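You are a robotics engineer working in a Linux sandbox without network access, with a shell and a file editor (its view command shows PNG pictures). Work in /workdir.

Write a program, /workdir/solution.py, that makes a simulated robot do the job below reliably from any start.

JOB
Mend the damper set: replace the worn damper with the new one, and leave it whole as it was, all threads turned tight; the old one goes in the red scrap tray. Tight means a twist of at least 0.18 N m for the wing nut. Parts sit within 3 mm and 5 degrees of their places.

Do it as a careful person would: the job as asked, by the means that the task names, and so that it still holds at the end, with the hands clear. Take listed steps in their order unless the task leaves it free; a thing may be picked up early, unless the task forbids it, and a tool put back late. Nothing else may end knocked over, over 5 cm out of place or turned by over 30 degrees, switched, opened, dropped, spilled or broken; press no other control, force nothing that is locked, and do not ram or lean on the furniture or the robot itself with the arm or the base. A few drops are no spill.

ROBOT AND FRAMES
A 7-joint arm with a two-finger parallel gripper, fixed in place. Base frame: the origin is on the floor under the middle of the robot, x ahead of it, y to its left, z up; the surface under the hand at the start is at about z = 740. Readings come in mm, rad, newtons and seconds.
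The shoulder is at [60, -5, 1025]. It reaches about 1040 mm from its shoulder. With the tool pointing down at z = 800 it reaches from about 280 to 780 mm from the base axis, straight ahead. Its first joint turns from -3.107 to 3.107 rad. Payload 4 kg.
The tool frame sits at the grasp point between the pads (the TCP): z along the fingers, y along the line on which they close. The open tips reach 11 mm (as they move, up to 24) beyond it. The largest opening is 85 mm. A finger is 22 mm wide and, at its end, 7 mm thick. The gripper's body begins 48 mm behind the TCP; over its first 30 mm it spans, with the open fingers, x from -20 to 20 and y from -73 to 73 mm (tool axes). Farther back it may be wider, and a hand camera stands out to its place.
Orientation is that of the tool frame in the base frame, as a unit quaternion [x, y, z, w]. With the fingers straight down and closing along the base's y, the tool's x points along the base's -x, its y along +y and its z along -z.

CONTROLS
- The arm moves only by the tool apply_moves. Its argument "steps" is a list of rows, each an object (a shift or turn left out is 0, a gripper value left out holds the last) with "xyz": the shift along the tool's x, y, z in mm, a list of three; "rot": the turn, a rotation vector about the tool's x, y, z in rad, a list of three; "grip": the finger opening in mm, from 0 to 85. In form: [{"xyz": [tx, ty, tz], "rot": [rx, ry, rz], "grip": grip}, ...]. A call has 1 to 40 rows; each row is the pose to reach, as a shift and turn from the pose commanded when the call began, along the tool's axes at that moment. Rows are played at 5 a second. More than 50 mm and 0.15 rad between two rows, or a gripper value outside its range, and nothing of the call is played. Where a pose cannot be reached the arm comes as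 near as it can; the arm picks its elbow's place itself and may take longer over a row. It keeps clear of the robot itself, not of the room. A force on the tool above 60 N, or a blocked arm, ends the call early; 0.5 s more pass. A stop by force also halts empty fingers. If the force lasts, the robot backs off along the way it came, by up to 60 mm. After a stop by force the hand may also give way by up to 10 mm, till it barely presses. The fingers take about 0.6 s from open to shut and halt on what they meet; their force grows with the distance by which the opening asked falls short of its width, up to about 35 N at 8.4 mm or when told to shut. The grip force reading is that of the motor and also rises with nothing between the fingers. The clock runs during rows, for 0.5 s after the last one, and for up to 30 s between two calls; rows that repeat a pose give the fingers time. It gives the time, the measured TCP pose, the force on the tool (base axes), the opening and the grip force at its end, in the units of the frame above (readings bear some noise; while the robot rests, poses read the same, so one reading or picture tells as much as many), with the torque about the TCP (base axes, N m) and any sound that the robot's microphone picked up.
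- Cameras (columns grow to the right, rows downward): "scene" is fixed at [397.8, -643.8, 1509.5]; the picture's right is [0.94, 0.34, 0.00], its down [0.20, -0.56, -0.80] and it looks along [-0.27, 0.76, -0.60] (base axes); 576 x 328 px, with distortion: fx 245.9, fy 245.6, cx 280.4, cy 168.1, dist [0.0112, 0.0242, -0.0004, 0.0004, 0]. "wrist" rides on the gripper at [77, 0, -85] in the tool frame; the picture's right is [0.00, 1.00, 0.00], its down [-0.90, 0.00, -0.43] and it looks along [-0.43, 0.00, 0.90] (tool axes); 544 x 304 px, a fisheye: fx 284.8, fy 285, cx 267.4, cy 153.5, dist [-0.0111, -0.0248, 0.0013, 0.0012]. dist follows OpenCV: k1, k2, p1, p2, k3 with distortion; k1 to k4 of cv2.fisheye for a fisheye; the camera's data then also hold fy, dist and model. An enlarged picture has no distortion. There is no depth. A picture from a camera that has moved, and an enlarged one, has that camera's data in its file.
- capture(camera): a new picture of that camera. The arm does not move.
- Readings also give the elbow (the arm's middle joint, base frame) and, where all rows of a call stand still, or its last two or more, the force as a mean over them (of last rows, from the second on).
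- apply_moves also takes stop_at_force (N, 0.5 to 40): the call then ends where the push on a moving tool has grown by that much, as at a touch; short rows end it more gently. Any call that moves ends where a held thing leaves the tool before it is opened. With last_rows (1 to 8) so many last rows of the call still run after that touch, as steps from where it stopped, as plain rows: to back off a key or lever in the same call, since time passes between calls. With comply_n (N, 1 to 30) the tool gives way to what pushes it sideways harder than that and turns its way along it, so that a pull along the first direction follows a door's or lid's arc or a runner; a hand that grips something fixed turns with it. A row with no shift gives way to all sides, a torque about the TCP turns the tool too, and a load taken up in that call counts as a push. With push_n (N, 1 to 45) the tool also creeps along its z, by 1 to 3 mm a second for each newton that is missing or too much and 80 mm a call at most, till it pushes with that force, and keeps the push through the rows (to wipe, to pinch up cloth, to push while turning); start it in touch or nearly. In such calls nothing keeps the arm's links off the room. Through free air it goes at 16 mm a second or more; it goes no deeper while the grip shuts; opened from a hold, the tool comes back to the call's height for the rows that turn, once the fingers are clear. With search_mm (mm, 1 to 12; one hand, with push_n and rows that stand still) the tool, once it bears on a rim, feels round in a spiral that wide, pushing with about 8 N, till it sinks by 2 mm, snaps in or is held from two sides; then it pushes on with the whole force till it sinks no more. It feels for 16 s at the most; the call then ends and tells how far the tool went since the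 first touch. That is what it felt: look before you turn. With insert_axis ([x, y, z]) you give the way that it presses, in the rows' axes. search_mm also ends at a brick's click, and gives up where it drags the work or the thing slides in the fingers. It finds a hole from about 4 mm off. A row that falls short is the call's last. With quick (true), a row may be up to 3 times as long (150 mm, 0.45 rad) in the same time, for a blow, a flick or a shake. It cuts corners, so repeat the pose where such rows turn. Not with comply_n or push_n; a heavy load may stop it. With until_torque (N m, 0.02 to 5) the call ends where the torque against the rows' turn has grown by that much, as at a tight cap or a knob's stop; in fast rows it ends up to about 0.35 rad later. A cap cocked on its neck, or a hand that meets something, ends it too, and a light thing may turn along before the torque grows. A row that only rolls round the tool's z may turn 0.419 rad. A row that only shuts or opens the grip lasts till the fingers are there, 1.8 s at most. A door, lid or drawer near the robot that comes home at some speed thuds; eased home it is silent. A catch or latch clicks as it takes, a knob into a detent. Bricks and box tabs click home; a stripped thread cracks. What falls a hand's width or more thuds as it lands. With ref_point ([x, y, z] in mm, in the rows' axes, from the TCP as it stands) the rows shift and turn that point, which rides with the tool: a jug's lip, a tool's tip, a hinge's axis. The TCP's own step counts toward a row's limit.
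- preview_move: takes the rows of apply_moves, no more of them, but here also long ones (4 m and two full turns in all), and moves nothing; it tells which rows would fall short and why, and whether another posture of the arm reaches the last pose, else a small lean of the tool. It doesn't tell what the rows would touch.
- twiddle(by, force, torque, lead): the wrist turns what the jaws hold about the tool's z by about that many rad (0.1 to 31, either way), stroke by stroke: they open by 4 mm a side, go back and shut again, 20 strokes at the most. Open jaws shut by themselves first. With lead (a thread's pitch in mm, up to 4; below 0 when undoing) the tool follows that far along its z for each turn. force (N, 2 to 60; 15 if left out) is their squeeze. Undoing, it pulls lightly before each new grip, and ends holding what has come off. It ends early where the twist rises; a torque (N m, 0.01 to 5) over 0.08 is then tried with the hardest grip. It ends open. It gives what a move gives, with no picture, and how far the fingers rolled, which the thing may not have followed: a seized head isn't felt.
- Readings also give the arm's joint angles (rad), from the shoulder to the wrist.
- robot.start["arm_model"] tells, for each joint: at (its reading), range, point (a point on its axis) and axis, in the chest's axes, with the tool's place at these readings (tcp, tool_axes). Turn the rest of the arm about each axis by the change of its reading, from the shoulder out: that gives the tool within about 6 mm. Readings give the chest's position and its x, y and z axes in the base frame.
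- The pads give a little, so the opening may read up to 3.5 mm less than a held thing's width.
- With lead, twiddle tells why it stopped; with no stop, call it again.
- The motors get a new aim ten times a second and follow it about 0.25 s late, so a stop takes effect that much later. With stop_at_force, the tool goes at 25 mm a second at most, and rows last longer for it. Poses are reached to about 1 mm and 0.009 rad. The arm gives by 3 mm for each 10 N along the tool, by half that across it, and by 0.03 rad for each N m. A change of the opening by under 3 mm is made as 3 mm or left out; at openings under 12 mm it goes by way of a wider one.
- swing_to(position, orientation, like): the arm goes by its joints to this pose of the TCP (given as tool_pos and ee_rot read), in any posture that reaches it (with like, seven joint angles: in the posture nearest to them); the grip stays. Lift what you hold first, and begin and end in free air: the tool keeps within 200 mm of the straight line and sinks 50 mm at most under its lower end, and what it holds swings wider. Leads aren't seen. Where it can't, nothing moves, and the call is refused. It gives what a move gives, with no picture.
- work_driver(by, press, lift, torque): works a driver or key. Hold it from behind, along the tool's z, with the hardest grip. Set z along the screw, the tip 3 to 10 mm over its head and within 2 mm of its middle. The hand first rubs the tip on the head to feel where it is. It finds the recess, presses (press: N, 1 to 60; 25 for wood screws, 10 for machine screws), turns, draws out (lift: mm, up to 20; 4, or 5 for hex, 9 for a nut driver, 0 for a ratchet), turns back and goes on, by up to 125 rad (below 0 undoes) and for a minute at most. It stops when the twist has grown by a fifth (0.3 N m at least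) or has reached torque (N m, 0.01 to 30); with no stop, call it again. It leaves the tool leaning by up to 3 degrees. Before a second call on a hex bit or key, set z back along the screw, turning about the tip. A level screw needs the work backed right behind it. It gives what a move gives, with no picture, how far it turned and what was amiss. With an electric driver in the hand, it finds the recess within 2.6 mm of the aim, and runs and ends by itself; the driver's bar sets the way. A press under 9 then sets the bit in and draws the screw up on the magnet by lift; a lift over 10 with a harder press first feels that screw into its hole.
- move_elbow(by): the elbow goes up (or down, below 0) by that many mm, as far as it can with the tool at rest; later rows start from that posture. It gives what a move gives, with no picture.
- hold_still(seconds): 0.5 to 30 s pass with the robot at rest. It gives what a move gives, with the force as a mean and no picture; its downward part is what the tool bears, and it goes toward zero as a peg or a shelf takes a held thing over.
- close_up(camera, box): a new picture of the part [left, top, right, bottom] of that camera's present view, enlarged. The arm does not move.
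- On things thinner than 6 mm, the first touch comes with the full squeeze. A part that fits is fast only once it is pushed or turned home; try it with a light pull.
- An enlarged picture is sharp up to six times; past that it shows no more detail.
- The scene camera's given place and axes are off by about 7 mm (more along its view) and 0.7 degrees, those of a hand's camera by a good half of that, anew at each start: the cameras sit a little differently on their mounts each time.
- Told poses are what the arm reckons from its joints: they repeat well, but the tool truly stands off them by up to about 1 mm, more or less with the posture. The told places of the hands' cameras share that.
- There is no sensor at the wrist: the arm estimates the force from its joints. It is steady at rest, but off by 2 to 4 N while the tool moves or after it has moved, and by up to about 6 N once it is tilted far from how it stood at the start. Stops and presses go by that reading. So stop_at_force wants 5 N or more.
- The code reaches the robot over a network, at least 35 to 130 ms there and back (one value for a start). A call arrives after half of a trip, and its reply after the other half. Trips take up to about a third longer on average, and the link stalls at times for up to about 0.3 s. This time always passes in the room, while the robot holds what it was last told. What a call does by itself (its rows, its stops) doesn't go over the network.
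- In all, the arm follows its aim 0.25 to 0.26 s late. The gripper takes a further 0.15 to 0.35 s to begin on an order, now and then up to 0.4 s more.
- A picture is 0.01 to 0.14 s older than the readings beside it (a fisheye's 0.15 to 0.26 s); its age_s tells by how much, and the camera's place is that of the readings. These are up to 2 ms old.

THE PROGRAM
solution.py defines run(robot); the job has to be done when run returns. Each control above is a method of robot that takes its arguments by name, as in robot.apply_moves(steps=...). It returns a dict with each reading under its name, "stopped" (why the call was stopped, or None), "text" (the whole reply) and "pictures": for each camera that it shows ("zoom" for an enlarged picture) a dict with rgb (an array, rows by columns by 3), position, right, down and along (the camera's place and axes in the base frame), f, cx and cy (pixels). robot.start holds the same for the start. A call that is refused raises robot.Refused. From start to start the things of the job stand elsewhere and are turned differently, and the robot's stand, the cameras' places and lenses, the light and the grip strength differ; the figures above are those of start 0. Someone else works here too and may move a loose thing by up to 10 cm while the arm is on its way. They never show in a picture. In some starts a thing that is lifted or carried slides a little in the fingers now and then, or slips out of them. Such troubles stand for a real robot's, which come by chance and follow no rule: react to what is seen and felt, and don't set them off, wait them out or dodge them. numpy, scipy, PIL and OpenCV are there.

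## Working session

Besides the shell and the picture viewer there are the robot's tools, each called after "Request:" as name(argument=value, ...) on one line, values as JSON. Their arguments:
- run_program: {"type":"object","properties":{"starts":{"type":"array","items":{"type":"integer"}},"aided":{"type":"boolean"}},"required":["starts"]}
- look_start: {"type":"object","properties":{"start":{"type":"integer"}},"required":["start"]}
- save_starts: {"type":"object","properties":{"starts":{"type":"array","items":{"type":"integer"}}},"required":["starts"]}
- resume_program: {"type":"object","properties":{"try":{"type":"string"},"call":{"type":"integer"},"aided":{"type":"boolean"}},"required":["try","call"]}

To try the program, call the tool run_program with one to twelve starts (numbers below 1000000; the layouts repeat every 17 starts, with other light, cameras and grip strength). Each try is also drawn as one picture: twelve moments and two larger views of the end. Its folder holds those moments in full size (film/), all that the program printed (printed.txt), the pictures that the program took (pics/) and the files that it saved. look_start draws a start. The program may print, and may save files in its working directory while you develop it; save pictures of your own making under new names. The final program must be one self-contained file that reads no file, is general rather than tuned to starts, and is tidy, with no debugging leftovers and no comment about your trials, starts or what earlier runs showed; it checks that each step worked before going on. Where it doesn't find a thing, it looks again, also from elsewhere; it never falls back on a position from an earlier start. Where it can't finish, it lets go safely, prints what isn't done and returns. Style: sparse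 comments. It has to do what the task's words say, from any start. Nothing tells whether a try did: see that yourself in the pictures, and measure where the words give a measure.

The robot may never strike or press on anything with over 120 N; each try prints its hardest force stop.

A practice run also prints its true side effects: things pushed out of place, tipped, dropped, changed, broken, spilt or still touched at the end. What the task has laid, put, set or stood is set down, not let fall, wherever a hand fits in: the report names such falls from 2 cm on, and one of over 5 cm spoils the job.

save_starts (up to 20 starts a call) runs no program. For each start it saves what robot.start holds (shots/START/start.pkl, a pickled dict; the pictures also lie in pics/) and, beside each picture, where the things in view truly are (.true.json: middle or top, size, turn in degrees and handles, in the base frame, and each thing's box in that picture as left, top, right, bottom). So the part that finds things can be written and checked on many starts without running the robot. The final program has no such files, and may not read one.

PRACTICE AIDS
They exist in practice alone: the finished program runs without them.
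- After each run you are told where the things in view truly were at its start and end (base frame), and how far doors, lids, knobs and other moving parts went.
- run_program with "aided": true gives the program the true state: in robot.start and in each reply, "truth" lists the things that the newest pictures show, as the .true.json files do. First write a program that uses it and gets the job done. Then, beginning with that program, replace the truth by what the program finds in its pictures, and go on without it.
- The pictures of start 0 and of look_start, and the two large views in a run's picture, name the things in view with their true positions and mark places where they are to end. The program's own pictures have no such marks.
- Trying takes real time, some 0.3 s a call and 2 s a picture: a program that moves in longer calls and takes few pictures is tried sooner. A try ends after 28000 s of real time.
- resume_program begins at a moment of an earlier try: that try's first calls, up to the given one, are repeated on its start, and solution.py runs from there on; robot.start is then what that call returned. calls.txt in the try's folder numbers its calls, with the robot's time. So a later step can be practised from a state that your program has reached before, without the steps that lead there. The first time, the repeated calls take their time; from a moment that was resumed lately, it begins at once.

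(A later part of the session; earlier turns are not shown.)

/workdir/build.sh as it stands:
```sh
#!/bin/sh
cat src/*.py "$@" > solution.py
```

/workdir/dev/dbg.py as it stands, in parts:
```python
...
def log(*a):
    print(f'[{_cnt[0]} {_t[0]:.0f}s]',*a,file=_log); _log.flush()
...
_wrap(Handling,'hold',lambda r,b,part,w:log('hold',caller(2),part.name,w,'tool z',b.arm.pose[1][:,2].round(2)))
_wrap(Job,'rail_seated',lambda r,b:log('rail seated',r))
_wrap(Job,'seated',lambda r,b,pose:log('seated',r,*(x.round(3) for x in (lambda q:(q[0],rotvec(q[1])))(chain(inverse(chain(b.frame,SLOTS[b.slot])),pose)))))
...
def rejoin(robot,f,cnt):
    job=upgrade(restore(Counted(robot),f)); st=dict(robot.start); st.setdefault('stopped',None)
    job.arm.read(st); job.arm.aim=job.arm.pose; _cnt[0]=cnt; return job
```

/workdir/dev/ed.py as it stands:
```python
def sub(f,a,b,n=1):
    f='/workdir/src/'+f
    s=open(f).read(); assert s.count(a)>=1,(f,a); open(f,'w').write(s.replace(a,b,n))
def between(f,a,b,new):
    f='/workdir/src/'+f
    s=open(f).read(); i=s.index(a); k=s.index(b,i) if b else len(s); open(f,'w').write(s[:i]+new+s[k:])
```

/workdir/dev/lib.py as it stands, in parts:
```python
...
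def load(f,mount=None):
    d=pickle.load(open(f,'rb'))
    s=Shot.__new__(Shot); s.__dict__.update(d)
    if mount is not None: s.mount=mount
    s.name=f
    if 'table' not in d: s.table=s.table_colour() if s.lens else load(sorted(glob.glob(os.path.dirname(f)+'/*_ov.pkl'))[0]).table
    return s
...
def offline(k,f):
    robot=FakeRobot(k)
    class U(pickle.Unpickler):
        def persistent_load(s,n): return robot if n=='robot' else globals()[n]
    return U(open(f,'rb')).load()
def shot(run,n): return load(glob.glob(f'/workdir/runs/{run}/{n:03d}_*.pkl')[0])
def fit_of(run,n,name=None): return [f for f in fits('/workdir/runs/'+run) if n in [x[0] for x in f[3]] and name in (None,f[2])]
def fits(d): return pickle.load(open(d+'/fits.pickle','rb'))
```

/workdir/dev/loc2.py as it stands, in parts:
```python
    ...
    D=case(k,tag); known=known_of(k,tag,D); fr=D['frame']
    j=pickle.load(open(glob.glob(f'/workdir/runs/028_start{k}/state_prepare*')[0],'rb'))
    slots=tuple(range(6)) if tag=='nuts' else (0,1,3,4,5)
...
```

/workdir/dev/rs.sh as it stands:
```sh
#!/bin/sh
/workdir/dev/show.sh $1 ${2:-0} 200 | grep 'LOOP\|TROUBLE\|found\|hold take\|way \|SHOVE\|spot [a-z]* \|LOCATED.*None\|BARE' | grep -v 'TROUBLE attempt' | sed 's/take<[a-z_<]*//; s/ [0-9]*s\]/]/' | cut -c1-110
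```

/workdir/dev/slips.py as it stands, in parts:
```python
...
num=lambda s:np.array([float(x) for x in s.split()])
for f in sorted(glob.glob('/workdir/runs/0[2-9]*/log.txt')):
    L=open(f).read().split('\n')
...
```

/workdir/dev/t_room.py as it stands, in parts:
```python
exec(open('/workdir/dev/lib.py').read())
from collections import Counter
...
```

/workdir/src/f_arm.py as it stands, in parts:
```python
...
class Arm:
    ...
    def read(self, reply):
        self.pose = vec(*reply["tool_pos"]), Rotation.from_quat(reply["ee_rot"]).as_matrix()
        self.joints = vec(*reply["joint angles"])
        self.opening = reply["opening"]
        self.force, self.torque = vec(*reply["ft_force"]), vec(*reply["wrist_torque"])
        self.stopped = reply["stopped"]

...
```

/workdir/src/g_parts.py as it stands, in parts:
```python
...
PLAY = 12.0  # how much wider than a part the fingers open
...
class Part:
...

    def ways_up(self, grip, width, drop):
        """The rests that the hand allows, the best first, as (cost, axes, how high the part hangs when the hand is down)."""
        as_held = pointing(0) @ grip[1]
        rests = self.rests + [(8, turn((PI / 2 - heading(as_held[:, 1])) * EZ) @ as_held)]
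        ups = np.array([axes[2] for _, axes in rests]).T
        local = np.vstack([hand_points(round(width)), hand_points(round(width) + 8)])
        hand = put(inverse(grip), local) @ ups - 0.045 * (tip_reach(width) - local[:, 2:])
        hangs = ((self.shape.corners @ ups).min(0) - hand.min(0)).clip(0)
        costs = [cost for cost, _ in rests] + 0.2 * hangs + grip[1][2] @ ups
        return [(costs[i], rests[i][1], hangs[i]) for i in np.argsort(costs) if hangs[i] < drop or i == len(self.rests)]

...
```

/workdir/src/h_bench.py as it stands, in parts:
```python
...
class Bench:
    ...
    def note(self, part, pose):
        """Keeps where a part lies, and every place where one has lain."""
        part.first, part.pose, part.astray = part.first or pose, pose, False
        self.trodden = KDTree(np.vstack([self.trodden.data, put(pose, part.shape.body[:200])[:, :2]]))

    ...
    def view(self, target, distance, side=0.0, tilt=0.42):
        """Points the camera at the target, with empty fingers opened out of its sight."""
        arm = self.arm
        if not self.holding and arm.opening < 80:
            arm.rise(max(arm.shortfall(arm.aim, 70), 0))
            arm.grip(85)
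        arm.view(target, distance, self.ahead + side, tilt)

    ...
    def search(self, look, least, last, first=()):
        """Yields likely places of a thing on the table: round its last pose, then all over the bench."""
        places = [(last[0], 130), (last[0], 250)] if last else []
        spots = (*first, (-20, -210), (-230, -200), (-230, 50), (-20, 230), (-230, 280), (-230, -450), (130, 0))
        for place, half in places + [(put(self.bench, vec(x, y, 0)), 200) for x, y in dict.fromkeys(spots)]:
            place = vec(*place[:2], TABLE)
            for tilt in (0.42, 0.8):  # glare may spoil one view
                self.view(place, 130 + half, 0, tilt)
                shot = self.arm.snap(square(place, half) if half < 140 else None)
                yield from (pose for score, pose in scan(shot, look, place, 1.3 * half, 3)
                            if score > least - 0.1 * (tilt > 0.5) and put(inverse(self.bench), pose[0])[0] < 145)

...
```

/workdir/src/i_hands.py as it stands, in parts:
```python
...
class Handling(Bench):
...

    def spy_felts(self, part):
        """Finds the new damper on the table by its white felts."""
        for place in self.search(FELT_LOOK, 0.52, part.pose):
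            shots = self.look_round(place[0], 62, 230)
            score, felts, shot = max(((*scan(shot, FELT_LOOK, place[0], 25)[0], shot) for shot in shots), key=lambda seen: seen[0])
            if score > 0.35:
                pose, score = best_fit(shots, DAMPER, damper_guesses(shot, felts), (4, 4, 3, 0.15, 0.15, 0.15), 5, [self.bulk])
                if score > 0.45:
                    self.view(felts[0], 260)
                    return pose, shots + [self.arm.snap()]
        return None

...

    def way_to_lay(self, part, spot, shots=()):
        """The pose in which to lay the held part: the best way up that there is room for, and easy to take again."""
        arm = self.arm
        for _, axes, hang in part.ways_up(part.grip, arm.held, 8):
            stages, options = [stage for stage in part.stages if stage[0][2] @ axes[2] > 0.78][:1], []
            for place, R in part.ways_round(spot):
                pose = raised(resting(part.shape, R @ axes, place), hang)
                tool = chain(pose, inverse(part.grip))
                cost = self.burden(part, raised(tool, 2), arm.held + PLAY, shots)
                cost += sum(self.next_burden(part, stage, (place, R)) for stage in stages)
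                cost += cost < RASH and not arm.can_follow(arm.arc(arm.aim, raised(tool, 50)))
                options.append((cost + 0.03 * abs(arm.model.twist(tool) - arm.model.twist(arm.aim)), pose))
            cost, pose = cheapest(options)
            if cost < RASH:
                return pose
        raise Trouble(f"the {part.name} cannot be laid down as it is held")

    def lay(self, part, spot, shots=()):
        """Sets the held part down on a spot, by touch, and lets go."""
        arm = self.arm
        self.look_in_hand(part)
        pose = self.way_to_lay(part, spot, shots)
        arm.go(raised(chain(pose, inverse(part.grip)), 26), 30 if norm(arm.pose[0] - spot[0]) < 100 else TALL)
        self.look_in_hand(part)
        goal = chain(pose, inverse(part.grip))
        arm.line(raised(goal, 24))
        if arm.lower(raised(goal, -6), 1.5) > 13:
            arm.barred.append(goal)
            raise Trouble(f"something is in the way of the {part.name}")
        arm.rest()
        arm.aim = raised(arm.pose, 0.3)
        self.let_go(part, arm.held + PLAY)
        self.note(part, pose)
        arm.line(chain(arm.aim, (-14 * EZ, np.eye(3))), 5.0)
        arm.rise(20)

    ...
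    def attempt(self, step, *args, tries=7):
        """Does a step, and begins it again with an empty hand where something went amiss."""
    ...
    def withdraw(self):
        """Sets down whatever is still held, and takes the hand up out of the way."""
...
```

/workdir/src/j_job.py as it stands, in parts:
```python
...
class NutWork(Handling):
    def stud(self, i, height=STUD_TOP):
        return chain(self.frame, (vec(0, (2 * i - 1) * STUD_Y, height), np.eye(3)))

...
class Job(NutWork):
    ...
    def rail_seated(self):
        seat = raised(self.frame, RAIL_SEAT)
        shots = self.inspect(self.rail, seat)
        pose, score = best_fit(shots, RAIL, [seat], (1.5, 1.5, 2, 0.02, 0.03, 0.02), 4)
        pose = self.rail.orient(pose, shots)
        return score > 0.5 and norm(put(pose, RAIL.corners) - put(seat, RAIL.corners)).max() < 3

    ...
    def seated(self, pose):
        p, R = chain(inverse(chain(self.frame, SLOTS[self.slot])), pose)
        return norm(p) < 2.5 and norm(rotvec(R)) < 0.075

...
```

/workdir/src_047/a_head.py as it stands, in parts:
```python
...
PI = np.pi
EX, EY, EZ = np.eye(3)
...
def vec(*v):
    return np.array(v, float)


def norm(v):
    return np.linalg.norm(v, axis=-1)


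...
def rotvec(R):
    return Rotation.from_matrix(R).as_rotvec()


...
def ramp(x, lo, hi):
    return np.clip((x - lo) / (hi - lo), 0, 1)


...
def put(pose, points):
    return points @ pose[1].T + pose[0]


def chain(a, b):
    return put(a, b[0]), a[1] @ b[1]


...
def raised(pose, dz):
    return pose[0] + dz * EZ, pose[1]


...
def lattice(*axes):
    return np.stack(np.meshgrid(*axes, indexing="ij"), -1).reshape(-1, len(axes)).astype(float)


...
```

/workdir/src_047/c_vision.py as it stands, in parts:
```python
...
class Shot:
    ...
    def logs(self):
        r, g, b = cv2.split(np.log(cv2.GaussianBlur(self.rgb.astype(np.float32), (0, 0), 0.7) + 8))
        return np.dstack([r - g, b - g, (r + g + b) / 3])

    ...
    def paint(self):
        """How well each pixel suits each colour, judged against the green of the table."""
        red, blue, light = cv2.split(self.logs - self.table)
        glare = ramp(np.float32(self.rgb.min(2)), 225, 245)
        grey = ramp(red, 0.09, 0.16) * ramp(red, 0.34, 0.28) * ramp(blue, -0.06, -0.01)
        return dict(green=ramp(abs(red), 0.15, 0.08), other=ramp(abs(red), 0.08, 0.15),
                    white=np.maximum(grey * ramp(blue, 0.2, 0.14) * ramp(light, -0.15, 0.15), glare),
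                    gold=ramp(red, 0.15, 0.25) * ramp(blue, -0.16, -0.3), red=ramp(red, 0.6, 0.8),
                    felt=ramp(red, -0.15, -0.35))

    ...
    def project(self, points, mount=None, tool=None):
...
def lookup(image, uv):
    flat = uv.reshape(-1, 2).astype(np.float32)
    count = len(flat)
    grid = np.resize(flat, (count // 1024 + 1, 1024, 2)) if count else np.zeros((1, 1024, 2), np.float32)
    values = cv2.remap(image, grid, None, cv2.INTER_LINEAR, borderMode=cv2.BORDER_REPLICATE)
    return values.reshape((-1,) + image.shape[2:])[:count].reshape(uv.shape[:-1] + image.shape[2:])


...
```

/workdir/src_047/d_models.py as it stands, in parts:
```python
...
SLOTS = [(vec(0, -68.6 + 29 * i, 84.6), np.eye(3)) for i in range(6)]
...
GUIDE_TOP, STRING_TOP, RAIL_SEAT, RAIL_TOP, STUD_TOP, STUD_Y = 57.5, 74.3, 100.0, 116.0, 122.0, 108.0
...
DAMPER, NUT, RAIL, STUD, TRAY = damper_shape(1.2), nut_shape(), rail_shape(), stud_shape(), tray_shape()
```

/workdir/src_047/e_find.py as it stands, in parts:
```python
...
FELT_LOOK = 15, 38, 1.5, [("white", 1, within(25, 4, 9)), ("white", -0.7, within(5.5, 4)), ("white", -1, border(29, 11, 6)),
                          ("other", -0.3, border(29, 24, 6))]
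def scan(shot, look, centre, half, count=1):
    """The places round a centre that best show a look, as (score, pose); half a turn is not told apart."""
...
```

```bash
cd /workdir; python3 - <<'E'
exec(open('/workdir/dev/ed.py').read())
sub('c_vision.py','''        glare = ramp(np.float32(self.rgb.min(2)), 225, 245)
''','''        glare = ramp(norm(self.logs[..., :2]), 0.12, 0.07) * ramp(light, 0.1, 0.3)
''')
E
cat > /tmp/t.py <<'E'
exec(open('/workdir/dev/lib.py').read())
import re
for run,n,pose in pickle.load(open('/workdir/dev/felts.pkl','rb')):
    s=shot(run,n)
    pts=put(pose,lattice([-21,-14,14,21],[0],[-9,-12]))+3*EZ
    uv=s.project(pts)
    sc=scan(s,FELT_LOOK,pose[0],25)[0][0]
    al=[round(float(a),2) for a,p in scan(s,FELT_LOOK,pose[0],260,4) if norm((p[0]-pose[0])[:2])>30]
    cl=[]
    F=[f for f in fits('/workdir/runs/'+run) if 'spy_felts' in f[1] and f[4][1]>.45]
    for f in F[:3]:
        cl.append([round(float(scan(shot(run,k),FELT_LOOK,f[4][0][0],25)[0][0]),2) for k,_ in f[3]])
    print(run,n,'white',lookup(s.paint['white'],uv).mean().round(2),round(float(sc),2),al[:2],cl)
E
python3 /tmp/t.py
```

```text
030_start17 17 white 1.0 0.9 [0.41, 0.35] [[0.69, 0.87], [0.98, 0.99], [0.96, 0.99]]
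030_start19 17 white 1.0 0.67 [0.33, 0.32] [[0.69, 0.88], [0.99, 0.99], [1.0, 0.96]]
031_start21 17 white 1.0 0.9 [0.46, 0.36] [[0.9, 0.92], [1.0, 1.0], [0.88, 0.99]]
031_start23 17 white 1.0 0.68 [0.37, 0.34] [[0.99, 0.88], [0.99, 0.85]]
031_start26 17 white 1.0 0.97 [0.48, 0.46] [[1.0, 0.84], [0.99, 0.99], [0.99, 0.97]]
031_start27 17 white 1.0 0.42 [0.54, 0.42] [[0.74, 0.95], [1.0, 1.0], [0.91, 1.0]]
031_start31 17 white 1.0 0.8 [0.41, 0.35] [[0.73, 0.95], [0.99, 0.99], [1.0, 1.0]]
033_start18 17 white 1.0 0.53 [0.44, 0.39] [[0.99, 0.81], [0.99, 0.99], [1.0, 0.98]]
033_start20 17 white 1.0 0.99 [0.47, 0.45] [[0.9, 1.0], [0.99, 0.99], [1.0, 1.0]]
033_start22 17 white 1.0 0.97 [0.51, 0.43] [[0.97, 0.97], [1.0, 1.0], [0.89, 0.96]]
033_start23 17 white 1.0 0.7 [0.36, 0.35] [[0.84, 0.99], [0.99, 0.79], [0.99, 0.9]]
033_start25 17 white 1.0 0.95 [0.48, 0.42] [[0.99, 0.84], [1.0, 0.99], [1.0, 0.97]]
033_start28 17 white 0.88 0.89 [0.43, 0.38] [[0.99, 0.87], [0.99, 0.99], [0.99, 0.99]]
033_start29 17 white 0.99 0.96 [0.61, 0.46] [[0.84, 0.94], [0.98, 1.0], [1.0, 1.0]]
033_start30 20 white 1.0 0.94 [0.47, 0.41] [[0.93, 0.68], [0.95, 0.99], [0.99, 0.99]]
033_start32 17 white 1.0 0.95 [0.49, 0.48] [[0.99, 1.0], [0.97, 0.99], [1.0, 0.99]]
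037_start34 17 white 0.82 0.73 [0.35, 0.33] [[0.86, 0.67], [0.99, 0.99], [1.0, 1.0]]
037_start34 18 white 0.78 0.69 [0.33, 0.31] [[0.86, 0.67], [0.99, 0.99], [1.0, 1.0]]
037_start35 17 white 1.0 0.62 [0.42, 0.4] [[0.8, 0.99], [0.99, 0.99], [0.99, 0.99]]
037_start36 17 white 0.97 0.74 [0.33, 0.33] [[0.72, 0.89], [1.0, 0.99], [0.94, 1.0]]
037_start37 19 white 1.0 0.98 [0.47, 0.45] [[0.96, 0.87], [0.99, 0.98], [0.99, 0.99]]
037_start38 17 white 1.0 0.91 [0.47, 0.38] [[0.83, 0.92], [1.0, 1.0], [0.78, 0.99]]
037_start38 18 white 1.0 0.66 [0.4, 0.37] [[0.83, 0.92], [1.0, 1.0], [0.78, 0.99]]
037_start39 17 white 1.0 0.97 [0.53, 0.43] [[0.96, 0.97], [0.99, 0.99], [0.99, 0.91]]
048_start40 17 white 1.0 0.72 [0.37, 0.34] [[0.83, 0.99], [1.0, 1.0], [1.0, 1.0]]
048_start41 17 white 1.0 0.94 [0.46, 0.44] [[0.94, 0.78], [0.97, 0.99], [0.96, 0.88]]
048_start42 17 white 0.85 0.8 [0.42, 0.42] [[0.99, 0.8], [1.0, 1.0], [0.91, 1.0]]
048_start43 17 white 1.0 0.97 [0.47, 0.45] [[1.0, 0.88], [0.99, 0.99], [0.99, 0.79]]
048_start43 18 white 1.0 0.97 [0.47, 0.45] [[1.0, 0.88], [0.99, 0.99], [0.99, 0.79]]
048_start44 17 white 1.0 0.6 [0.54, 0.33] [[0.95, 0.77], [1.0, 1.0], [1.0, 1.0]]
048_start45 17 white 1.0 0.99 [0.47, 0.43] [[0.99, 0.91], [0.99, 0.99], [1.0, 1.0]]
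048_start46 17 white 1.0 0.98 [0.47, 0.4] [[0.93, 0.74], [0.99, 0.99], [1.0, 1.0]]
048_start47 17 white 1.0 0.93 [0.49, 0.47] [[0.94, 0.68], [1.0, 1.0], [0.85, 0.99]]
053_start48 17 white 0.99 0.74 [0.4, 0.3] [[0.79, 0.95], [0.99, 0.99], [0.98, 1.0]]
053_start49 17 white 0.94 0.91 [0.47, 0.42] [[1.0, 0.99], [1.0, 1.0], [1.0, 0.99]]
053_start51 17 white 1.0 0.9 [0.41, 0.36] [[0.88, 0.68], [0.99, 0.99], [1.0, 0.99]]
053_start52 17 white 1.0 0.44 [0.39, 0.37] []
053_start52 18 white 1.0 0.49 [0.4, 0.37] []
053_start53 17 white 0.93 0.72 [0.42, 0.34] [[0.66, 0.84], [1.0, 1.0], [1.0, 0.93]]
053_start54 23 white 1.0 0.98 [0.47, 0.45] [[0.95, 1.0], [1.0, 1.0], [0.98, 1.0]]
053_start55 17 white 1.0 0.9 [0.46, 0.37] [[0.9, 0.91], [0.93, 1.0], [0.92, 1.0]]
053_start56 17 white 1.0 0.96 [0.51, 0.41] [[0.97, 0.97], [0.9, 0.96], [0.92, 0.8]]
053_start56 18 white 1.0 0.96 [0.44, 0.41] [[0.97, 0.97], [0.9, 0.96], [0.92, 0.8]]
053_start57 17 white 1.0 0.64 [0.35, 0.34] [[0.99, 0.77], [1.0, 1.0], [0.96, 1.0]]
053_start58 17 white 1.0 0.94 [0.47, 0.44] [[0.94, 0.83], [0.99, 0.99], [1.0, 0.99]]
053_start59 17 white 1.0 0.91 [0.47, 0.47] [[0.79, 1.0], [1.0, 1.0], [0.97, 1.0]]
```

```bash
cd /workdir; python3 - <<'E'
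exec(open('/workdir/dev/ed.py').read())
sub('c_vision.py','glare = ramp(norm(','sheen = ramp(norm(')
sub('c_vision.py',', glare),',', sheen),')
sub('h_bench.py','''            for tilt in (0.42, 0.8):  # glare may spoil one view
                self.view(place, 130 + half, 0, tilt)
''','''            for side, tilt in ((0, 0.42), (-PI / 2, 0.05), (PI / 2, 0.05)):  # glare may spoil a view
                self.view(place, 130 + half, side, tilt)
''')
sub('h_bench.py','score > least - 0.1 * (tilt > 0.5) and','score > least and')
sub('i_hands.py','self.search(FELT_LOOK, 0.52,','self.search(FELT_LOOK, 0.5,')
sub('i_hands.py','''        for _, axes, hang in part.ways_up(part.grip, arm.held, 8):
''','''        for _, axes, hang in part.ways_up(part.grip, arm.held, 8, anyhow=not tray_shots):
''')
sub('i_hands.py','def way_to_lay(self, part, spot, shots=()):','def way_to_lay(self, part, spot, tray_shots=()):')
sub('i_hands.py','arm.held + PLAY, shots)\n                cost += sum','arm.held + PLAY, tray_shots)\n                cost += sum')
sub('i_hands.py','def lay(self, part, spot, shots=()):','def lay(self, part, spot, tray_shots=()):')
sub('i_hands.py','self.way_to_lay(part, spot, shots)','self.way_to_lay(part, spot, tray_shots)')
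sub('g_parts.py','def ways_up(self, grip, width, drop):','def ways_up(self, grip, width, drop, anyhow=True):')
sub('g_parts.py','if hangs[i] < drop or i == len(self.rests)]','if (hangs[i] < drop if i < len(self.rests) else anyhow)]')
E
cat > dev/e13.py <<'E'


def run(robot):
    job=rejoin(robot,'/workdir/runs/053_start54/state_rail_off_461.pickle',495); arm=job.arm
    w=job.worn; job.note(w,chain(job.frame,SLOTS[job.slot])); w.pose=(vec(659.8,358.5,943.9),w.pose[1]); w.astray=True
    job.attempt(job.worn_out)
    job.withdraw()
E
./build.sh dev/dbg.py dev/e13.py; sed -n 490,497p runs/053_start54/calls.txt | cut -c1-150
cat > /tmp/t.py <<'E'
exec(open('/workdir/dev/lib.py').read())
out=[]
for d in sorted(glob.glob('/workdir/runs/0[3-9]*')):
    st=glob.glob(d+'/state_prepare*')
    if not st: continue
    try: job=offline(0,st[0])
    except Exception as e: print(d,e); continue
    seat=raised(job.frame,RAIL_SEAT)
    for f in fits(d):
        if 'rail_seated' in f[1] and f[4][1]>.45:
            P=f[4][0]; e=put(P,RAIL.corners)-put(seat,RAIL.corners)
            out.append((round(float(norm(e).max()),1),d[-11:],round(float(f[4][1]),2),round(float(e[:,2].max()),1),round(float(e[:,2].min()),1)))
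for o in sorted(out): print(*o,end=' | ')
E
python3 /tmp/t.py
```

```text
490 767.8 s apply_moves
491 768.9 s hold_still
492 769.0 s close_up
493 771.2 s apply_moves
494 774.7 s apply_moves
495 776.2 s apply_moves
496 777.1 s apply_moves
497 778.9 s apply_moves
0.9 053_start50 0.73 -0.2 -0.5 | 1.0 033_start20 0.77 -0.5 -0.7 | 1.0 037_start36 0.72 -0.3 -0.6 | 1.0 048_start46 0.74 -0.4 -0.7 | 1.0 053_start55 0.77 -0.3 -0.8 | 1.1 033_start22 0.76 -0.5 -0.7 | 1.1 037_start34 0.74 1.0 -0.4 | 1.1 037_start39 0.74 -0.4 -0.6 | 1.1 048_start44 0.71 -0.7 -0.7 | 1.1 053_start49 0.7 -0.5 -0.9 | 1.2 030_start17 0.7 0.2 -1.0 | 1.2 033_start18 0.65 -0.9 -1.1 | 1.2 033_start23 0.72 -0.1 -0.9 | 1.2 033_start29 0.78 -0.6 -1.1 | 1.2 048_start43 0.79 -0.1 -1.1 | 1.3 031_start26 0.71 -0.4 -1.1 | 1.3 031_start33 0.72 -0.6 -1.1 | 1.3 033_start25 0.75 1.3 -0.8 | 1.3 033_start30 0.78 -0.2 -0.9 | 1.3 037_start38 0.71 -0.1 -1.0 | 1.4 030_start19 0.77 -0.4 -0.9 | 1.4 048_start40 0.77 -0.5 -1.1 | 1.4 053_start56 0.76 -0.2 -0.9 | 1.4 053_start57 0.69 -0.5 -0.9 | 1.4 053_start58 0.75 -0.2 -1.1 | 1.5 033_start24 0.74 -0.2 -1.4 | 1.5 048_start42 0.71 -0.3 -1.4 | 1.5 053_start54 0.78 -0.5 -1.5 | 1.6 031_start27 0.72 0.1 -1.3 | 1.6 031_start31 0.74 -0.5 -1.2 | 1.7 033_start32 0.72 -0.5 -1.7 | 1.7 048_start45 0.78 -0.4 -1.6 | 1.7 048_start47 0.72 -0.4 -1.4 | 1.8 033_start28 0.69 -0.4 -1.8 | 1.9 053_start51 0.7 1.5 -1.5 | 1.9 053_start53 0.76 -0.6 -1.8 | 2.0 031_start21 0.74 0.0 -1.7 | 2.5 053_start59 0.73 2.1 -2.5 | 3.0 053_start48 0.72 -2.6 -2.9 | 3.2 053_start48 0.73 -2.3 -3.2 | 3.2 053_start59 0.73 2.8 -2.8 | 3.3 053_start48 0.69 -2.4 -3.2 | 3.3 053_start48 0.72 -2.7 -2.8 | 3.3 053_start59 0.72 2.8 -3.1 | 3.4 053_start48 0.66 -2.2 -3.3 | 3.4 053_start48 0.71 -2.8 -2.9 | 3.4 053_start48 0.72 -2.6 -3.4 |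 3.6 053_start48 0.65 -2.7 -3.1 | 3.6 053_start48 0.71 -2.5 -3.2 | 3.6 053_start48 0.74 -2.5 -3.3 | 3.7 053_start48 0.7 -2.6 -3.3 | 3.9 053_start48 0.71 -2.4 -3.8 | 4.2 053_start48 0.7 -2.3 -4.0 | 
```

Request:
resume_program(try="053_start54", call=495, aided=true)

```text
start 54: the program ran to its end; ended at 1117 s after 212 calls; force stops 0; side effects: none; picture: runs/054_start54/film.png
truly, at the start (base frame, mm): damper middle [680.0, 232.0, 802.0], turned -90.0 degrees; damper middle [680.0, 203.0, 802.0], turned -90.0 degrees; damper middle [680.0, 174.0, 802.0], turned -90.0 degrees; new damper middle [565.0, -73.0, 751.0], turned -44.0 degrees; damper middle [680.0, 116.0, 802.0], turned -90.0 degrees; damper middle [680.0, 87.0, 802.0], turned -90.0 degrees; damper rail middle [680.0, 160.0, 848.0], turned -90.0 degrees; wing nut middle [680.0, 268.0, 865.0], turned -90.0 degrees; wing nut middle [680.0, 52.0, 865.0], turned -90.0 degrees; worn damper middle [680.0, 145.0, 802.0], turned -90.0 degrees; red scrap tray top [662.0, 395.0, 744.0], turned 85.0 degrees; bass key block middle [662.0, -207.0, 784.0], turned -90.0 degrees; key slip middle [690.0, -149.0, 757.0], turned 0.0 degrees; damper stand middle [702.0, -45.0, 766.0], turned -116.0 degrees
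truly, at the end (base frame, mm): damper middle [680.0, 232.0, 802.0], turned -90.0 degrees; damper middle [680.0, 203.0, 802.0], turned -90.0 degrees; damper middle [680.0, 174.0, 802.0], turned -90.0 degrees; new damper middle [480.0, 230.0, 751.0], turned -61.0 degrees; damper middle [680.0, 116.0, 802.0], turned -90.0 degrees; damper middle [680.0, 87.0, 802.0], turned -90.0 degrees; damper rail middle [472.0, -202.0, 748.0], turned -89.0 degrees; wing nut middle [500.0, 130.0, 749.0], turned 79.0 degrees; wing nut middle [500.0, 10.0, 749.0], turned -113.0 degrees; worn damper middle [663.0, 395.0, 755.0], turned -70.0 degrees; red scrap tray top [662.0, 395.0, 744.0], turned 85.0 degrees; scrap tray middle [662.0, 395.0, 752.0], turned -95.0 degrees; leaflet middle [928.0, 232.0, 873.0], turned -97.0 degrees
```

```bash
cd /workdir; cat > dev/margins.py <<'E'
exec(open('/workdir/dev/lib.py').read())
import re,collections
S=collections.defaultdict(list); nut=[]; seat=[]
for d in sorted(glob.glob('/workdir/runs/'+(sys.argv[1] if len(sys.argv)>1 else '0[3-9]')+'*')):
    st=glob.glob(d+'/state_prepare*')
    if not st: continue
    job=offline(0,st[0])
    for f in fits(d):
        c=f[1]
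        S['<'.join(c.split('<')[:2])+' '+f[2]].append((round(float(f[4][1]),2),d[-11:].replace('_start','_'),f[0]))
        if 'see_nut<nut_on' in c and f[4][1]>.45: nut.append(round(float(f[4][0][0][2]-job.stud(0,RAIL_TOP)[0][2]),1))
    for l in open(d+'/log.txt'):
        if '] seated' in l:
            v=[np.array(x.split(),float) for x in re.findall(r'\[([^\]s]*)\]',l)]; seat.append((round(float(norm(v[0])),1),round(float(norm(v[1])),2)))
for k,v in sorted(S.items()):
    v.sort(); print(k,len(v),'med',v[len(v)//2][0],*[f'{a}:{b}@{c}' for a,b,c in v[:5]])
print(sorted(nut)); print(sorted(seat))
E
python3 dev/margins.py
```

```text
aim_at<insert SET 54 med 0.54 0.42:053_48@570 0.43:053_59@556 0.47:033_23@567 0.47:053_51@622 0.47:053_51@634
aim_at<rail_back SET 96 med 0.49 0.37:048_43@587 0.38:048_43@660 0.38:048_43@720 0.39:048_43@652 0.41:048_43@728
best:any_fit<locate DAMPER 137 med 0.32 0.07:053_56@192 0.09:053_56@192 0.13:031_27@152 0.13:053_52@276 0.13:053_52@598
best:any_fit<locate NUT 40 med 0.77 0.18:037_34@331 0.19:037_34@331 0.65:037_35@358 0.65:037_35@358 0.74:033_29@720
best:any_fit<locate RAIL 56 med 0.86 0.24:053_59@684 0.29:053_59@684 0.3:053_59@684 0.52:033_18@691 0.62:037_34@911
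best:glance<find DAMPER 1 med 0.21 0.21:037_34@605
best:glance<find NUT 94 med 0.75 0.0:030_17@621 0.0:030_19@767 0.0:033_24@622 0.0:037_39@1025 0.11:037_38@868
best:glance<find RAIL 97 med 0.89 0.0:048_44@591 0.03:033_18@648 0.04:033_32@569 0.06:033_28@575 0.1:048_44@591
best:look_in_hand<aim_at DAMPER 1 med 0.83 0.83:048_43@533
best:look_in_hand<aim_at RAIL 2 med 0.76 0.75:033_23@613 0.76:048_43@595
best:look_in_hand<lay DAMPER 26 med 0.93 0.79:037_36@83 0.8:033_25@139 0.82:053_48@520 0.83:037_38@107 0.83:037_39@135
best:look_in_hand<lay NUT 76 med 0.98 0.22:037_38@338 0.22:037_38@495 0.29:037_38@490 0.3:037_38@333 0.53:030_19@277
best:look_in_hand<lay RAIL 51 med 0.67 0.56:037_35@940 0.56:037_35@945 0.59:053_56@788 0.65:048_41@808 0.65:048_41@814
best:look_in_hand<rail_back RAIL 3 med 0.76 0.76:033_24@568 0.76:053_59@597 0.8:033_30@637
best:look_in_hand<start_nut NUT 2 med 0.95 0.95:048_45@800 0.95:053_55@913
best:place_camera<calibrate SET 440 med 0.53 0.32:053_55@27 0.33:048_40@26 0.35:033_30@38 0.37:031_31@26 0.37:048_45@27
best:rail_seated<rail_back RAIL 66 med 0.72 0.31:053_49@561 0.32:048_41@598 0.33:033_18@716 0.33:048_41@1621 0.34:048_41@974
best:rail_seated<rail_off RAIL 1 med 0.41 0.41:031_27@563
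best:see_in_slot<new_in DAMPER 52 med 0.8 0.48:037_36@540 0.5:030_17@1015 0.51:033_18@540 0.51:033_25@613 0.51:037_37@658
best:see_in_slot<worn_out DAMPER 48 med 0.7 0.49:037_34@597 0.49:037_37@531 0.5:053_54@509 0.52:037_39@612 0.53:053_51@498
best:see_nut<nut_off NUT 91 med 0.94 0.2:030_17@405 0.2:037_35@311 0.2:037_39@288 0.21:037_34@283 0.86:053_48@339
best:see_nut<nut_on NUT 81 med 0.89 0.15:033_29@674 0.17:037_36@1202 0.19:037_36@814 0.22:031_27@1019 0.22:053_51@850
best:spy_felts<find DAMPER 189 med 0.74 0.07:053_56@121 0.12:031_27@81 0.14:053_56@69 0.17:053_56@127 0.18:053_52@113
calibrate<prepare SET 88 med 0.66 0.57:031_23@23 0.57:031_23@23 0.58:033_23@23 0.58:033_23@23 0.59:037_35@25
look_in_hand<aim_at DAMPER 54 med 0.89 0.44:048_43@533 0.69:030_17@1152 0.69:030_19@535 0.73:037_38@789 0.77:030_17@834
look_in_hand<aim_at RAIL 96 med 0.89 0.67:048_43@595 0.69:033_23@613 0.71:033_29@616 0.73:033_29@624 0.75:033_32@641
look_in_hand<insert DAMPER 51 med 0.98 0.84:053_58@520 0.86:033_24@521 0.87:053_51@617 0.88:030_17@820 0.88:030_17@1137
look_in_hand<lay DAMPER 280 med 0.89 0.07:033_25@139 0.33:037_39@135 0.33:053_48@183 0.43:037_34@569 0.43:053_51@96
look_in_hand<lay NUT 181 med 0.9 0.07:037_38@338 0.07:037_38@495 0.11:037_38@333 0.17:037_38@490 0.25:037_37@312
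look_in_hand<lay RAIL 162 med 0.84 0.25:037_34@843 0.34:037_35@940 0.4:048_41@1267 0.44:048_41@1757 0.44:048_41@1833
look_in_hand<rail_back RAIL 53 med 0.85 0.65:033_24@568 0.65:033_30@637 0.69:053_59@597 0.71:031_27@847 0.73:033_29@611
look_in_hand<start_nut NUT 75 med 0.98 0.65:048_45@800 0.66:053_55@913 0.71:030_17@1255 0.92:033_18@838 0.93:053_51@913
reach_for<reach_nut NUT 87 med 0.97 0.93:037_35@182 0.93:048_44@190 0.93:053_48@347 0.94:033_18@178 0.94:033_23@223
reach_for<take DAMPER 199 med 0.9 0.03:037_37@88 0.42:030_17@1000 0.45:031_27@706 0.45:037_34@553 0.46:031_21@490
reach_for<take NUT 98 med 0.93 0.0:030_17@611 0.0:033_24@612 0.0:037_39@1016 0.39:037_35@421 0.49:037_34@351
reach_for<take RAIL 143 med 0.75 0.0:048_44@581 0.0:053_50@602 0.0:053_58@556 0.02:053_49@552 0.03:033_28@567
spot_set<find_set SET 147 med 0.53 0.06:033_30@15 0.08:033_30@15 0.08:037_37@8 0.09:033_30@15 0.09:037_37@8
start_nut<nut_on STUD 75 med 1.0 0.75:033_18@838 0.78:053_56@1119 0.8:031_21@663 0.8:033_23@669 0.8:048_42@734
[-2.8, -2.3, -1.7, -1.5, -1.5, -1.4, -1.4, -1.4, -1.3, -1.3, -1.2, -1.2, -1.2, -1.2, -1.1, -1.1, -1.1, -1.1, -1.1, -1.1, -1.1, -1.0, -1.0, -1.0, -1.0, -1.0, -1.0, -1.0, -1.0, -1.0, -1.0, -1.0, -1.0, -1.0, -1.0, -0.9, -0.9, -0.9, -0.9, -0.9, -0.9, -0.9, -0.9, -0.8, -0.8, -0.8, -0.8, -0.8, -0.8, -0.8, -0.8, -0.8, -0.8, -0.8, -0.7, -0.7, -0.7, -0.7, -0.6, -0.6, -0.6, -0.6, -0.6, -0.6, -0.6, -0.5, -0.5, -0.4, -0.4, -0.4, -0.4, -0.4, -0.3, -0.2, -0.2]
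[(0.1, 0.0), (0.1, 0.02), (0.2, 0.01), (0.2, 0.01), (0.2, 0.01), (0.2, 0.01), (0.2, 0.02), (0.2, 0.02), (0.3, 0.0), (0.3, 0.0), (0.3, 0.01), (0.3, 0.01), (0.3, 0.01), (0.3, 0.01), (0.3, 0.01), (0.3, 0.01), (0.3, 0.01), (0.3, 0.01), (0.3, 0.02), (0.3, 0.02), (0.4, 0.0), (0.4, 0.01), (0.4, 0.01), (0.4, 0.01), (0.4, 0.01), (0.4, 0.01), (0.4, 0.02), (0.4, 0.02), (0.4, 0.02), (0.4, 0.02), (0.4, 0.02), (0.4, 0.04), (0.5, 0.0), (0.5, 0.01), (0.5, 0.01), (0.5, 0.01), (0.5, 0.05), (0.6, 0.01), (0.7, 0.02), (1.7, 0.02), (2.2, 0.02), (18.4, 0.04)]
```

```bash
cd /workdir; python3 - <<'E'
exec(open('/workdir/dev/ed.py').read())
sub('j_job.py','put(seat, RAIL.corners)).max() < 3','put(seat, RAIL.corners)).max() < 6')
sub('j_job.py','norm(p) < 2.5 and norm(rotvec(R)) < 0.075','norm(p) < 3.5 and norm(rotvec(R)) < 0.08')
E
./build.sh dev/dbg.py; dev/rs.sh 054_start54; sed -n '/STEP ready_damper/,/STEP nut_off/p' runs/053_start55/log.txt | cut -c1-200 | grep -v scan
```

```text
[557] found worn damper [754.8 414.3 761.4] up[-0.58 0.81 0.08] hd-15
[570] hold  worn damper 55.6 tool z [ 0.02 0.85 -0.53]
[573] TROUBLE way_to_lay<lay<worn_out the worn damper cannot be laid down as it is held
[579] spot worn damper [440. 69. 740.] [-240. -90. 0.] 0.0
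[581] way worn damper [436. 83.5 754.6] up[0. 1. 0.] hd-146 tool z [ 0.37 -0.81 -0.45]
[668] found worn damper [431.3 78.9 755.8] up[-0.34 0.94 0.01] hd-146
[680] hold  worn damper 54.0 tool z [ 0.11 0.41 -0.91]
[683] way worn damper [660.3 418. 758.6] up[0. 1. 0.] hd-175 tool z [-0.01 0.27 -0.96]
[55 82s] STEP ready_damper []
[67 104s]   fit best:spy_felts<find<lay_ready DAMPER [18, 19] 0.75 [ -52.  -701.3  755.4] up[-0.33  0.94  0.  ] hd130
[71 111s] found new damper [ -52.  -701.3  755.4] up[-0.33  0.94  0.  ] hd130
[71 111s]   TRUE  new damper [-68.0, -717.0, 750.0] -49.0 90
[74 117s] spot new damper [-161. -391.  740.] [-240. -270.    0.] 0.0
[79 124s]   fit reach_for<take<pick_up DAMPER [22] 0.81 [ -52.4 -701.4  755.4] up[-0.34  0.94  0.01] hd130 d [-0.4 -0.1 -0. ] [ 0.2 -0.6  0.4]
[81 127s] lower reach_for<take<pick_up left 0.0 p [ -55.6 -699.8  773. ] err [ 0.24 -0.09  0.2 ] [0.24 0.03 0.08] F [-1.4 -0.8  1. ] T [ 0.23 -0.21  0.02] g 66.0 q [-1.96  1.22 -0.24  0.73 -0.15  1.15
[84 131s] shut p [ -56.  -699.6  772.4] err [-0.16  0.11 -0.4 ] [-0.16 -0.22  0.14] F [-1.  -1.7 -1.1] T [ 0.32 -0.14 -0.07] g 54.0 q [-1.97  1.22 -0.24  0.75 -0.15  1.14 -0.46] 
[85 132s] hold take<pick_up<lay_ready new damper 54.0 tool z [ 0.32 -0.16 -0.93]
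[87 134s] TROUBLE check_hold<rest<snap<look_in_hand a part slipped out of the fingers
[87 134s] TROUBLE attempt<run<run a part slipped out of the fingers
[88 135s] let go new damper [ -52.4 -701.6  791.1] up[-0.33  0.94  0.01] hd130
[124 184s]   likely [ -47. -715.  759.] 0.68 [ -44.2 -724.1  747.7] up[ 0.03 -0.93  0.37] hd-59
[137 213s]   fit best:any_fit<locate<find DAMPER [33, 34, 35] 0.8 [ -45.1 -718.6  755.9] up[0.16 0.99 0.01] hd126
[137 213s]   fit best:any_fit<locate<find DAMPER [33, 34, 35] 0.8 [ -45.1 -718.6  755.9] up[0.16 0.99 0.01] hd126
[137 213s] LOCATED new damper [ -45.1 -718.6  755.9] up[0.16 0.99 0.01] hd126
[137 213s] found new damper [ -45.1 -718.6  755.9] up[0.16 0.99 0.01] hd126
[137 213s]   TRUE  new damper [-63.0, -731.0, 750.0] 121.0 89
[141 236s] spot new damper [-161. -391.  740.] [-240. -270.    0.] 0.0
[147 251s]   fit reach_for<take<pick_up DAMPER [37] 0.93 [ -45.2 -718.6  756.1] up[0.16 0.99 0.02] hd126 d [-0.  -0.   0.3] [ 0.1 -0.7 -0.2]
[149 254s] lower reach_for<take<pick_up left 0.0 p [ -47.6 -721.   767.6] err [ 0.25  0.08 -0.06] [-0.27 -0.09 -0.21] F [ 0.1 -1.3  0.9] T [0.25 0.   0.  ] g 66.0 q [-1.52  1.22  0.44  0.72 -0.27  1.1
[152 257s] shut p [ -48.  -721.5  767.9] err [-0.15 -0.42  0.24] [ 0.17 -0.3  -0.24] F [-1.4 -0.5 -0.7] T [ 0.23 -0.12  0.04] g 55.2 q [-1.52  1.23  0.44  0.7  -0.27  1.14 -0.72] 
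[153 258s] hold take<pick_up<lay_ready new damper 55.2 tool z [-0.17 -0.1  -0.98]
[156 262s]   fit look_in_hand<lay<put_down DAMPER [38] 0.95 [-5.8 -0.1 10.8] up[-0.12 -0.96 -0.24] hd91 d [ 0.5 -0.3  0. ] [ 0.6 -0.7  1.1]
[156 262s] way new damper [-173.1 -389.2  752.6] up[ 0.    0.76 -0.65] hd-124 tool z [ 0.74 -0.34 -0.58]
[162 274s]   fit look_in_hand<lay<put_down DAMPER [39] 0.93 [-5.6 -0.1 10.5] up[-0.13 -0.96 -0.23] hd91 d [ 0.2  0.  -0.3] [-0.2  0.2 -0.1]
[164 276s] STOP play<line<lower stopped in row 4: the held thing left the tool; the commanded pose is now the measured one
[164 276s] TROUBLE check_hold<play<line<lower a part slipped out of the fingers
[164 276s] TROUBLE attempt<run<run a part slipped out of the fingers
[165 278s] let go new damper [-172.4 -389.2  770.8] up[-0.01  0.76 -0.65] hd-124
[198 324s]   likely [-143. -395.  755.] 0.68 [-145.7 -390.   751.2] up[-0.06  0.7  -0.71] hd-111
[209 348s]   fit best:any_fit<locate<find DAMPER [50, 51, 52] 0.69 [-147.5 -390.5  752.3] up[-0.    0.74 -0.67] hd-108
[209 348s]   fit best:any_fit<locate<find DAMPER [50, 51, 52] 0.69 [-147.5 -390.5  752.3] up[-0.    0.74 -0.67] hd-108
[209 348s] LOCATED new damper [-147.5 -390.5  752.3] up[-0.    0.74 -0.67] hd-108
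[209 348s] found new damper [-147.5 -390.5  752.3] up[-0.    0.74 -0.67] hd-108
[209 348s]   TRUE  new damper [-127.0, -397.0, 764.0] -18.0 132
[212 368s] spot new damper [-161. -391.  740.] [-240. -270.    0.] 0.0
[217 377s]   fit reach_for<take<pick_up DAMPER [54] 0.93 [-147.  -390.6  752.5] up[ 0.    0.74 -0.67] hd-108 d [ 0.5 -0.1  0.3] [-0.3 -0.3 -0.1]
[219 380s] lower reach_for<take<pick_up left 0.0 p [-136.1 -394.   762.8] err [ 0.43 -0.03 -0.09] [-0.01  0.2   0.09] F [-1.2  0.1  0.5] T [ 0.06 -0.17  0.27] g 66.4 q [-1.45  0.98  0.12  1.78  0.87  
[222 383s] shut p [-136.8 -394.7  763.2] err [-0.27 -0.73  0.31] [-0.24 -0.28  0.03] F [-1.5 -1.8 -0.2] T [ 0.42 -0.17 -0.09] g 54.4 q [-1.45  0.97  0.12  1.79  0.87  0.95  0.49] 
[223 384s] hold take<pick_up<lay_ready new damper 54.4 tool z [-0.7   0.23 -0.67]
[226 386s]   fit look_in_hand<lay<put_down DAMPER [55] 0.89 [ 0.1 -0.  15.1] up[-0.01  0.02  1.  ] hd91 d [-0.4  0.8 -0.2] [-0.8  0.8  0.8]
[226 386s] way new damper [-155.6 -393.5  751.8] up[ 0.  -0.8 -0.6] hd-124 tool z [ 0.67 -0.43 -0.61]
[232 396s]   fit look_in_hand<lay<put_down DAMPER [56] 0.91 [ 0.1  0.  15.1] up[-0.01  0.01  1.  ] hd91 d [0.  0.1 0.1] [ 0.1 -0.6 -0. ]
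[234 402s] STOP play<line<lower stopped in row 20: the force on the tool changed by as much as was asked; the commanded pose now lies on the row's line, as far along as the tool got
[236 404s] lower lay<put_down<lay_ready left 6.3 p [-165.6 -387.4  761.1] err [ 0.3 -0.4  0. ] [-0.04 -0.15 -0.01] F [-1.2 -2.6  2.2] T [0.46 0.12 0.1 ] g 54.0 q [-2.73  1.07 -0.18  1.63 -0.75  1.08  
[238 406s] let go new damper [-155.4 -394.   752.1] up[-0.01 -0.8  -0.6 ] hd-124
[253 430s]   fit best:spy_felts<find<lay_ready DAMPER [58, 59] 0.73 [-162.4 -389.5  746.3] up[ 0. -1.  0.] hd-124
[256 436s] found new damper [-162.4 -389.5  746.3] up[ 0. -1.  0.] hd-124
[256 436s]   TRUE  new damper [-181.0, -376.0, 751.0] 154.0 90
[256 436s] SAVED ready_damper
[256 436s] STEP nut_off [0]
```

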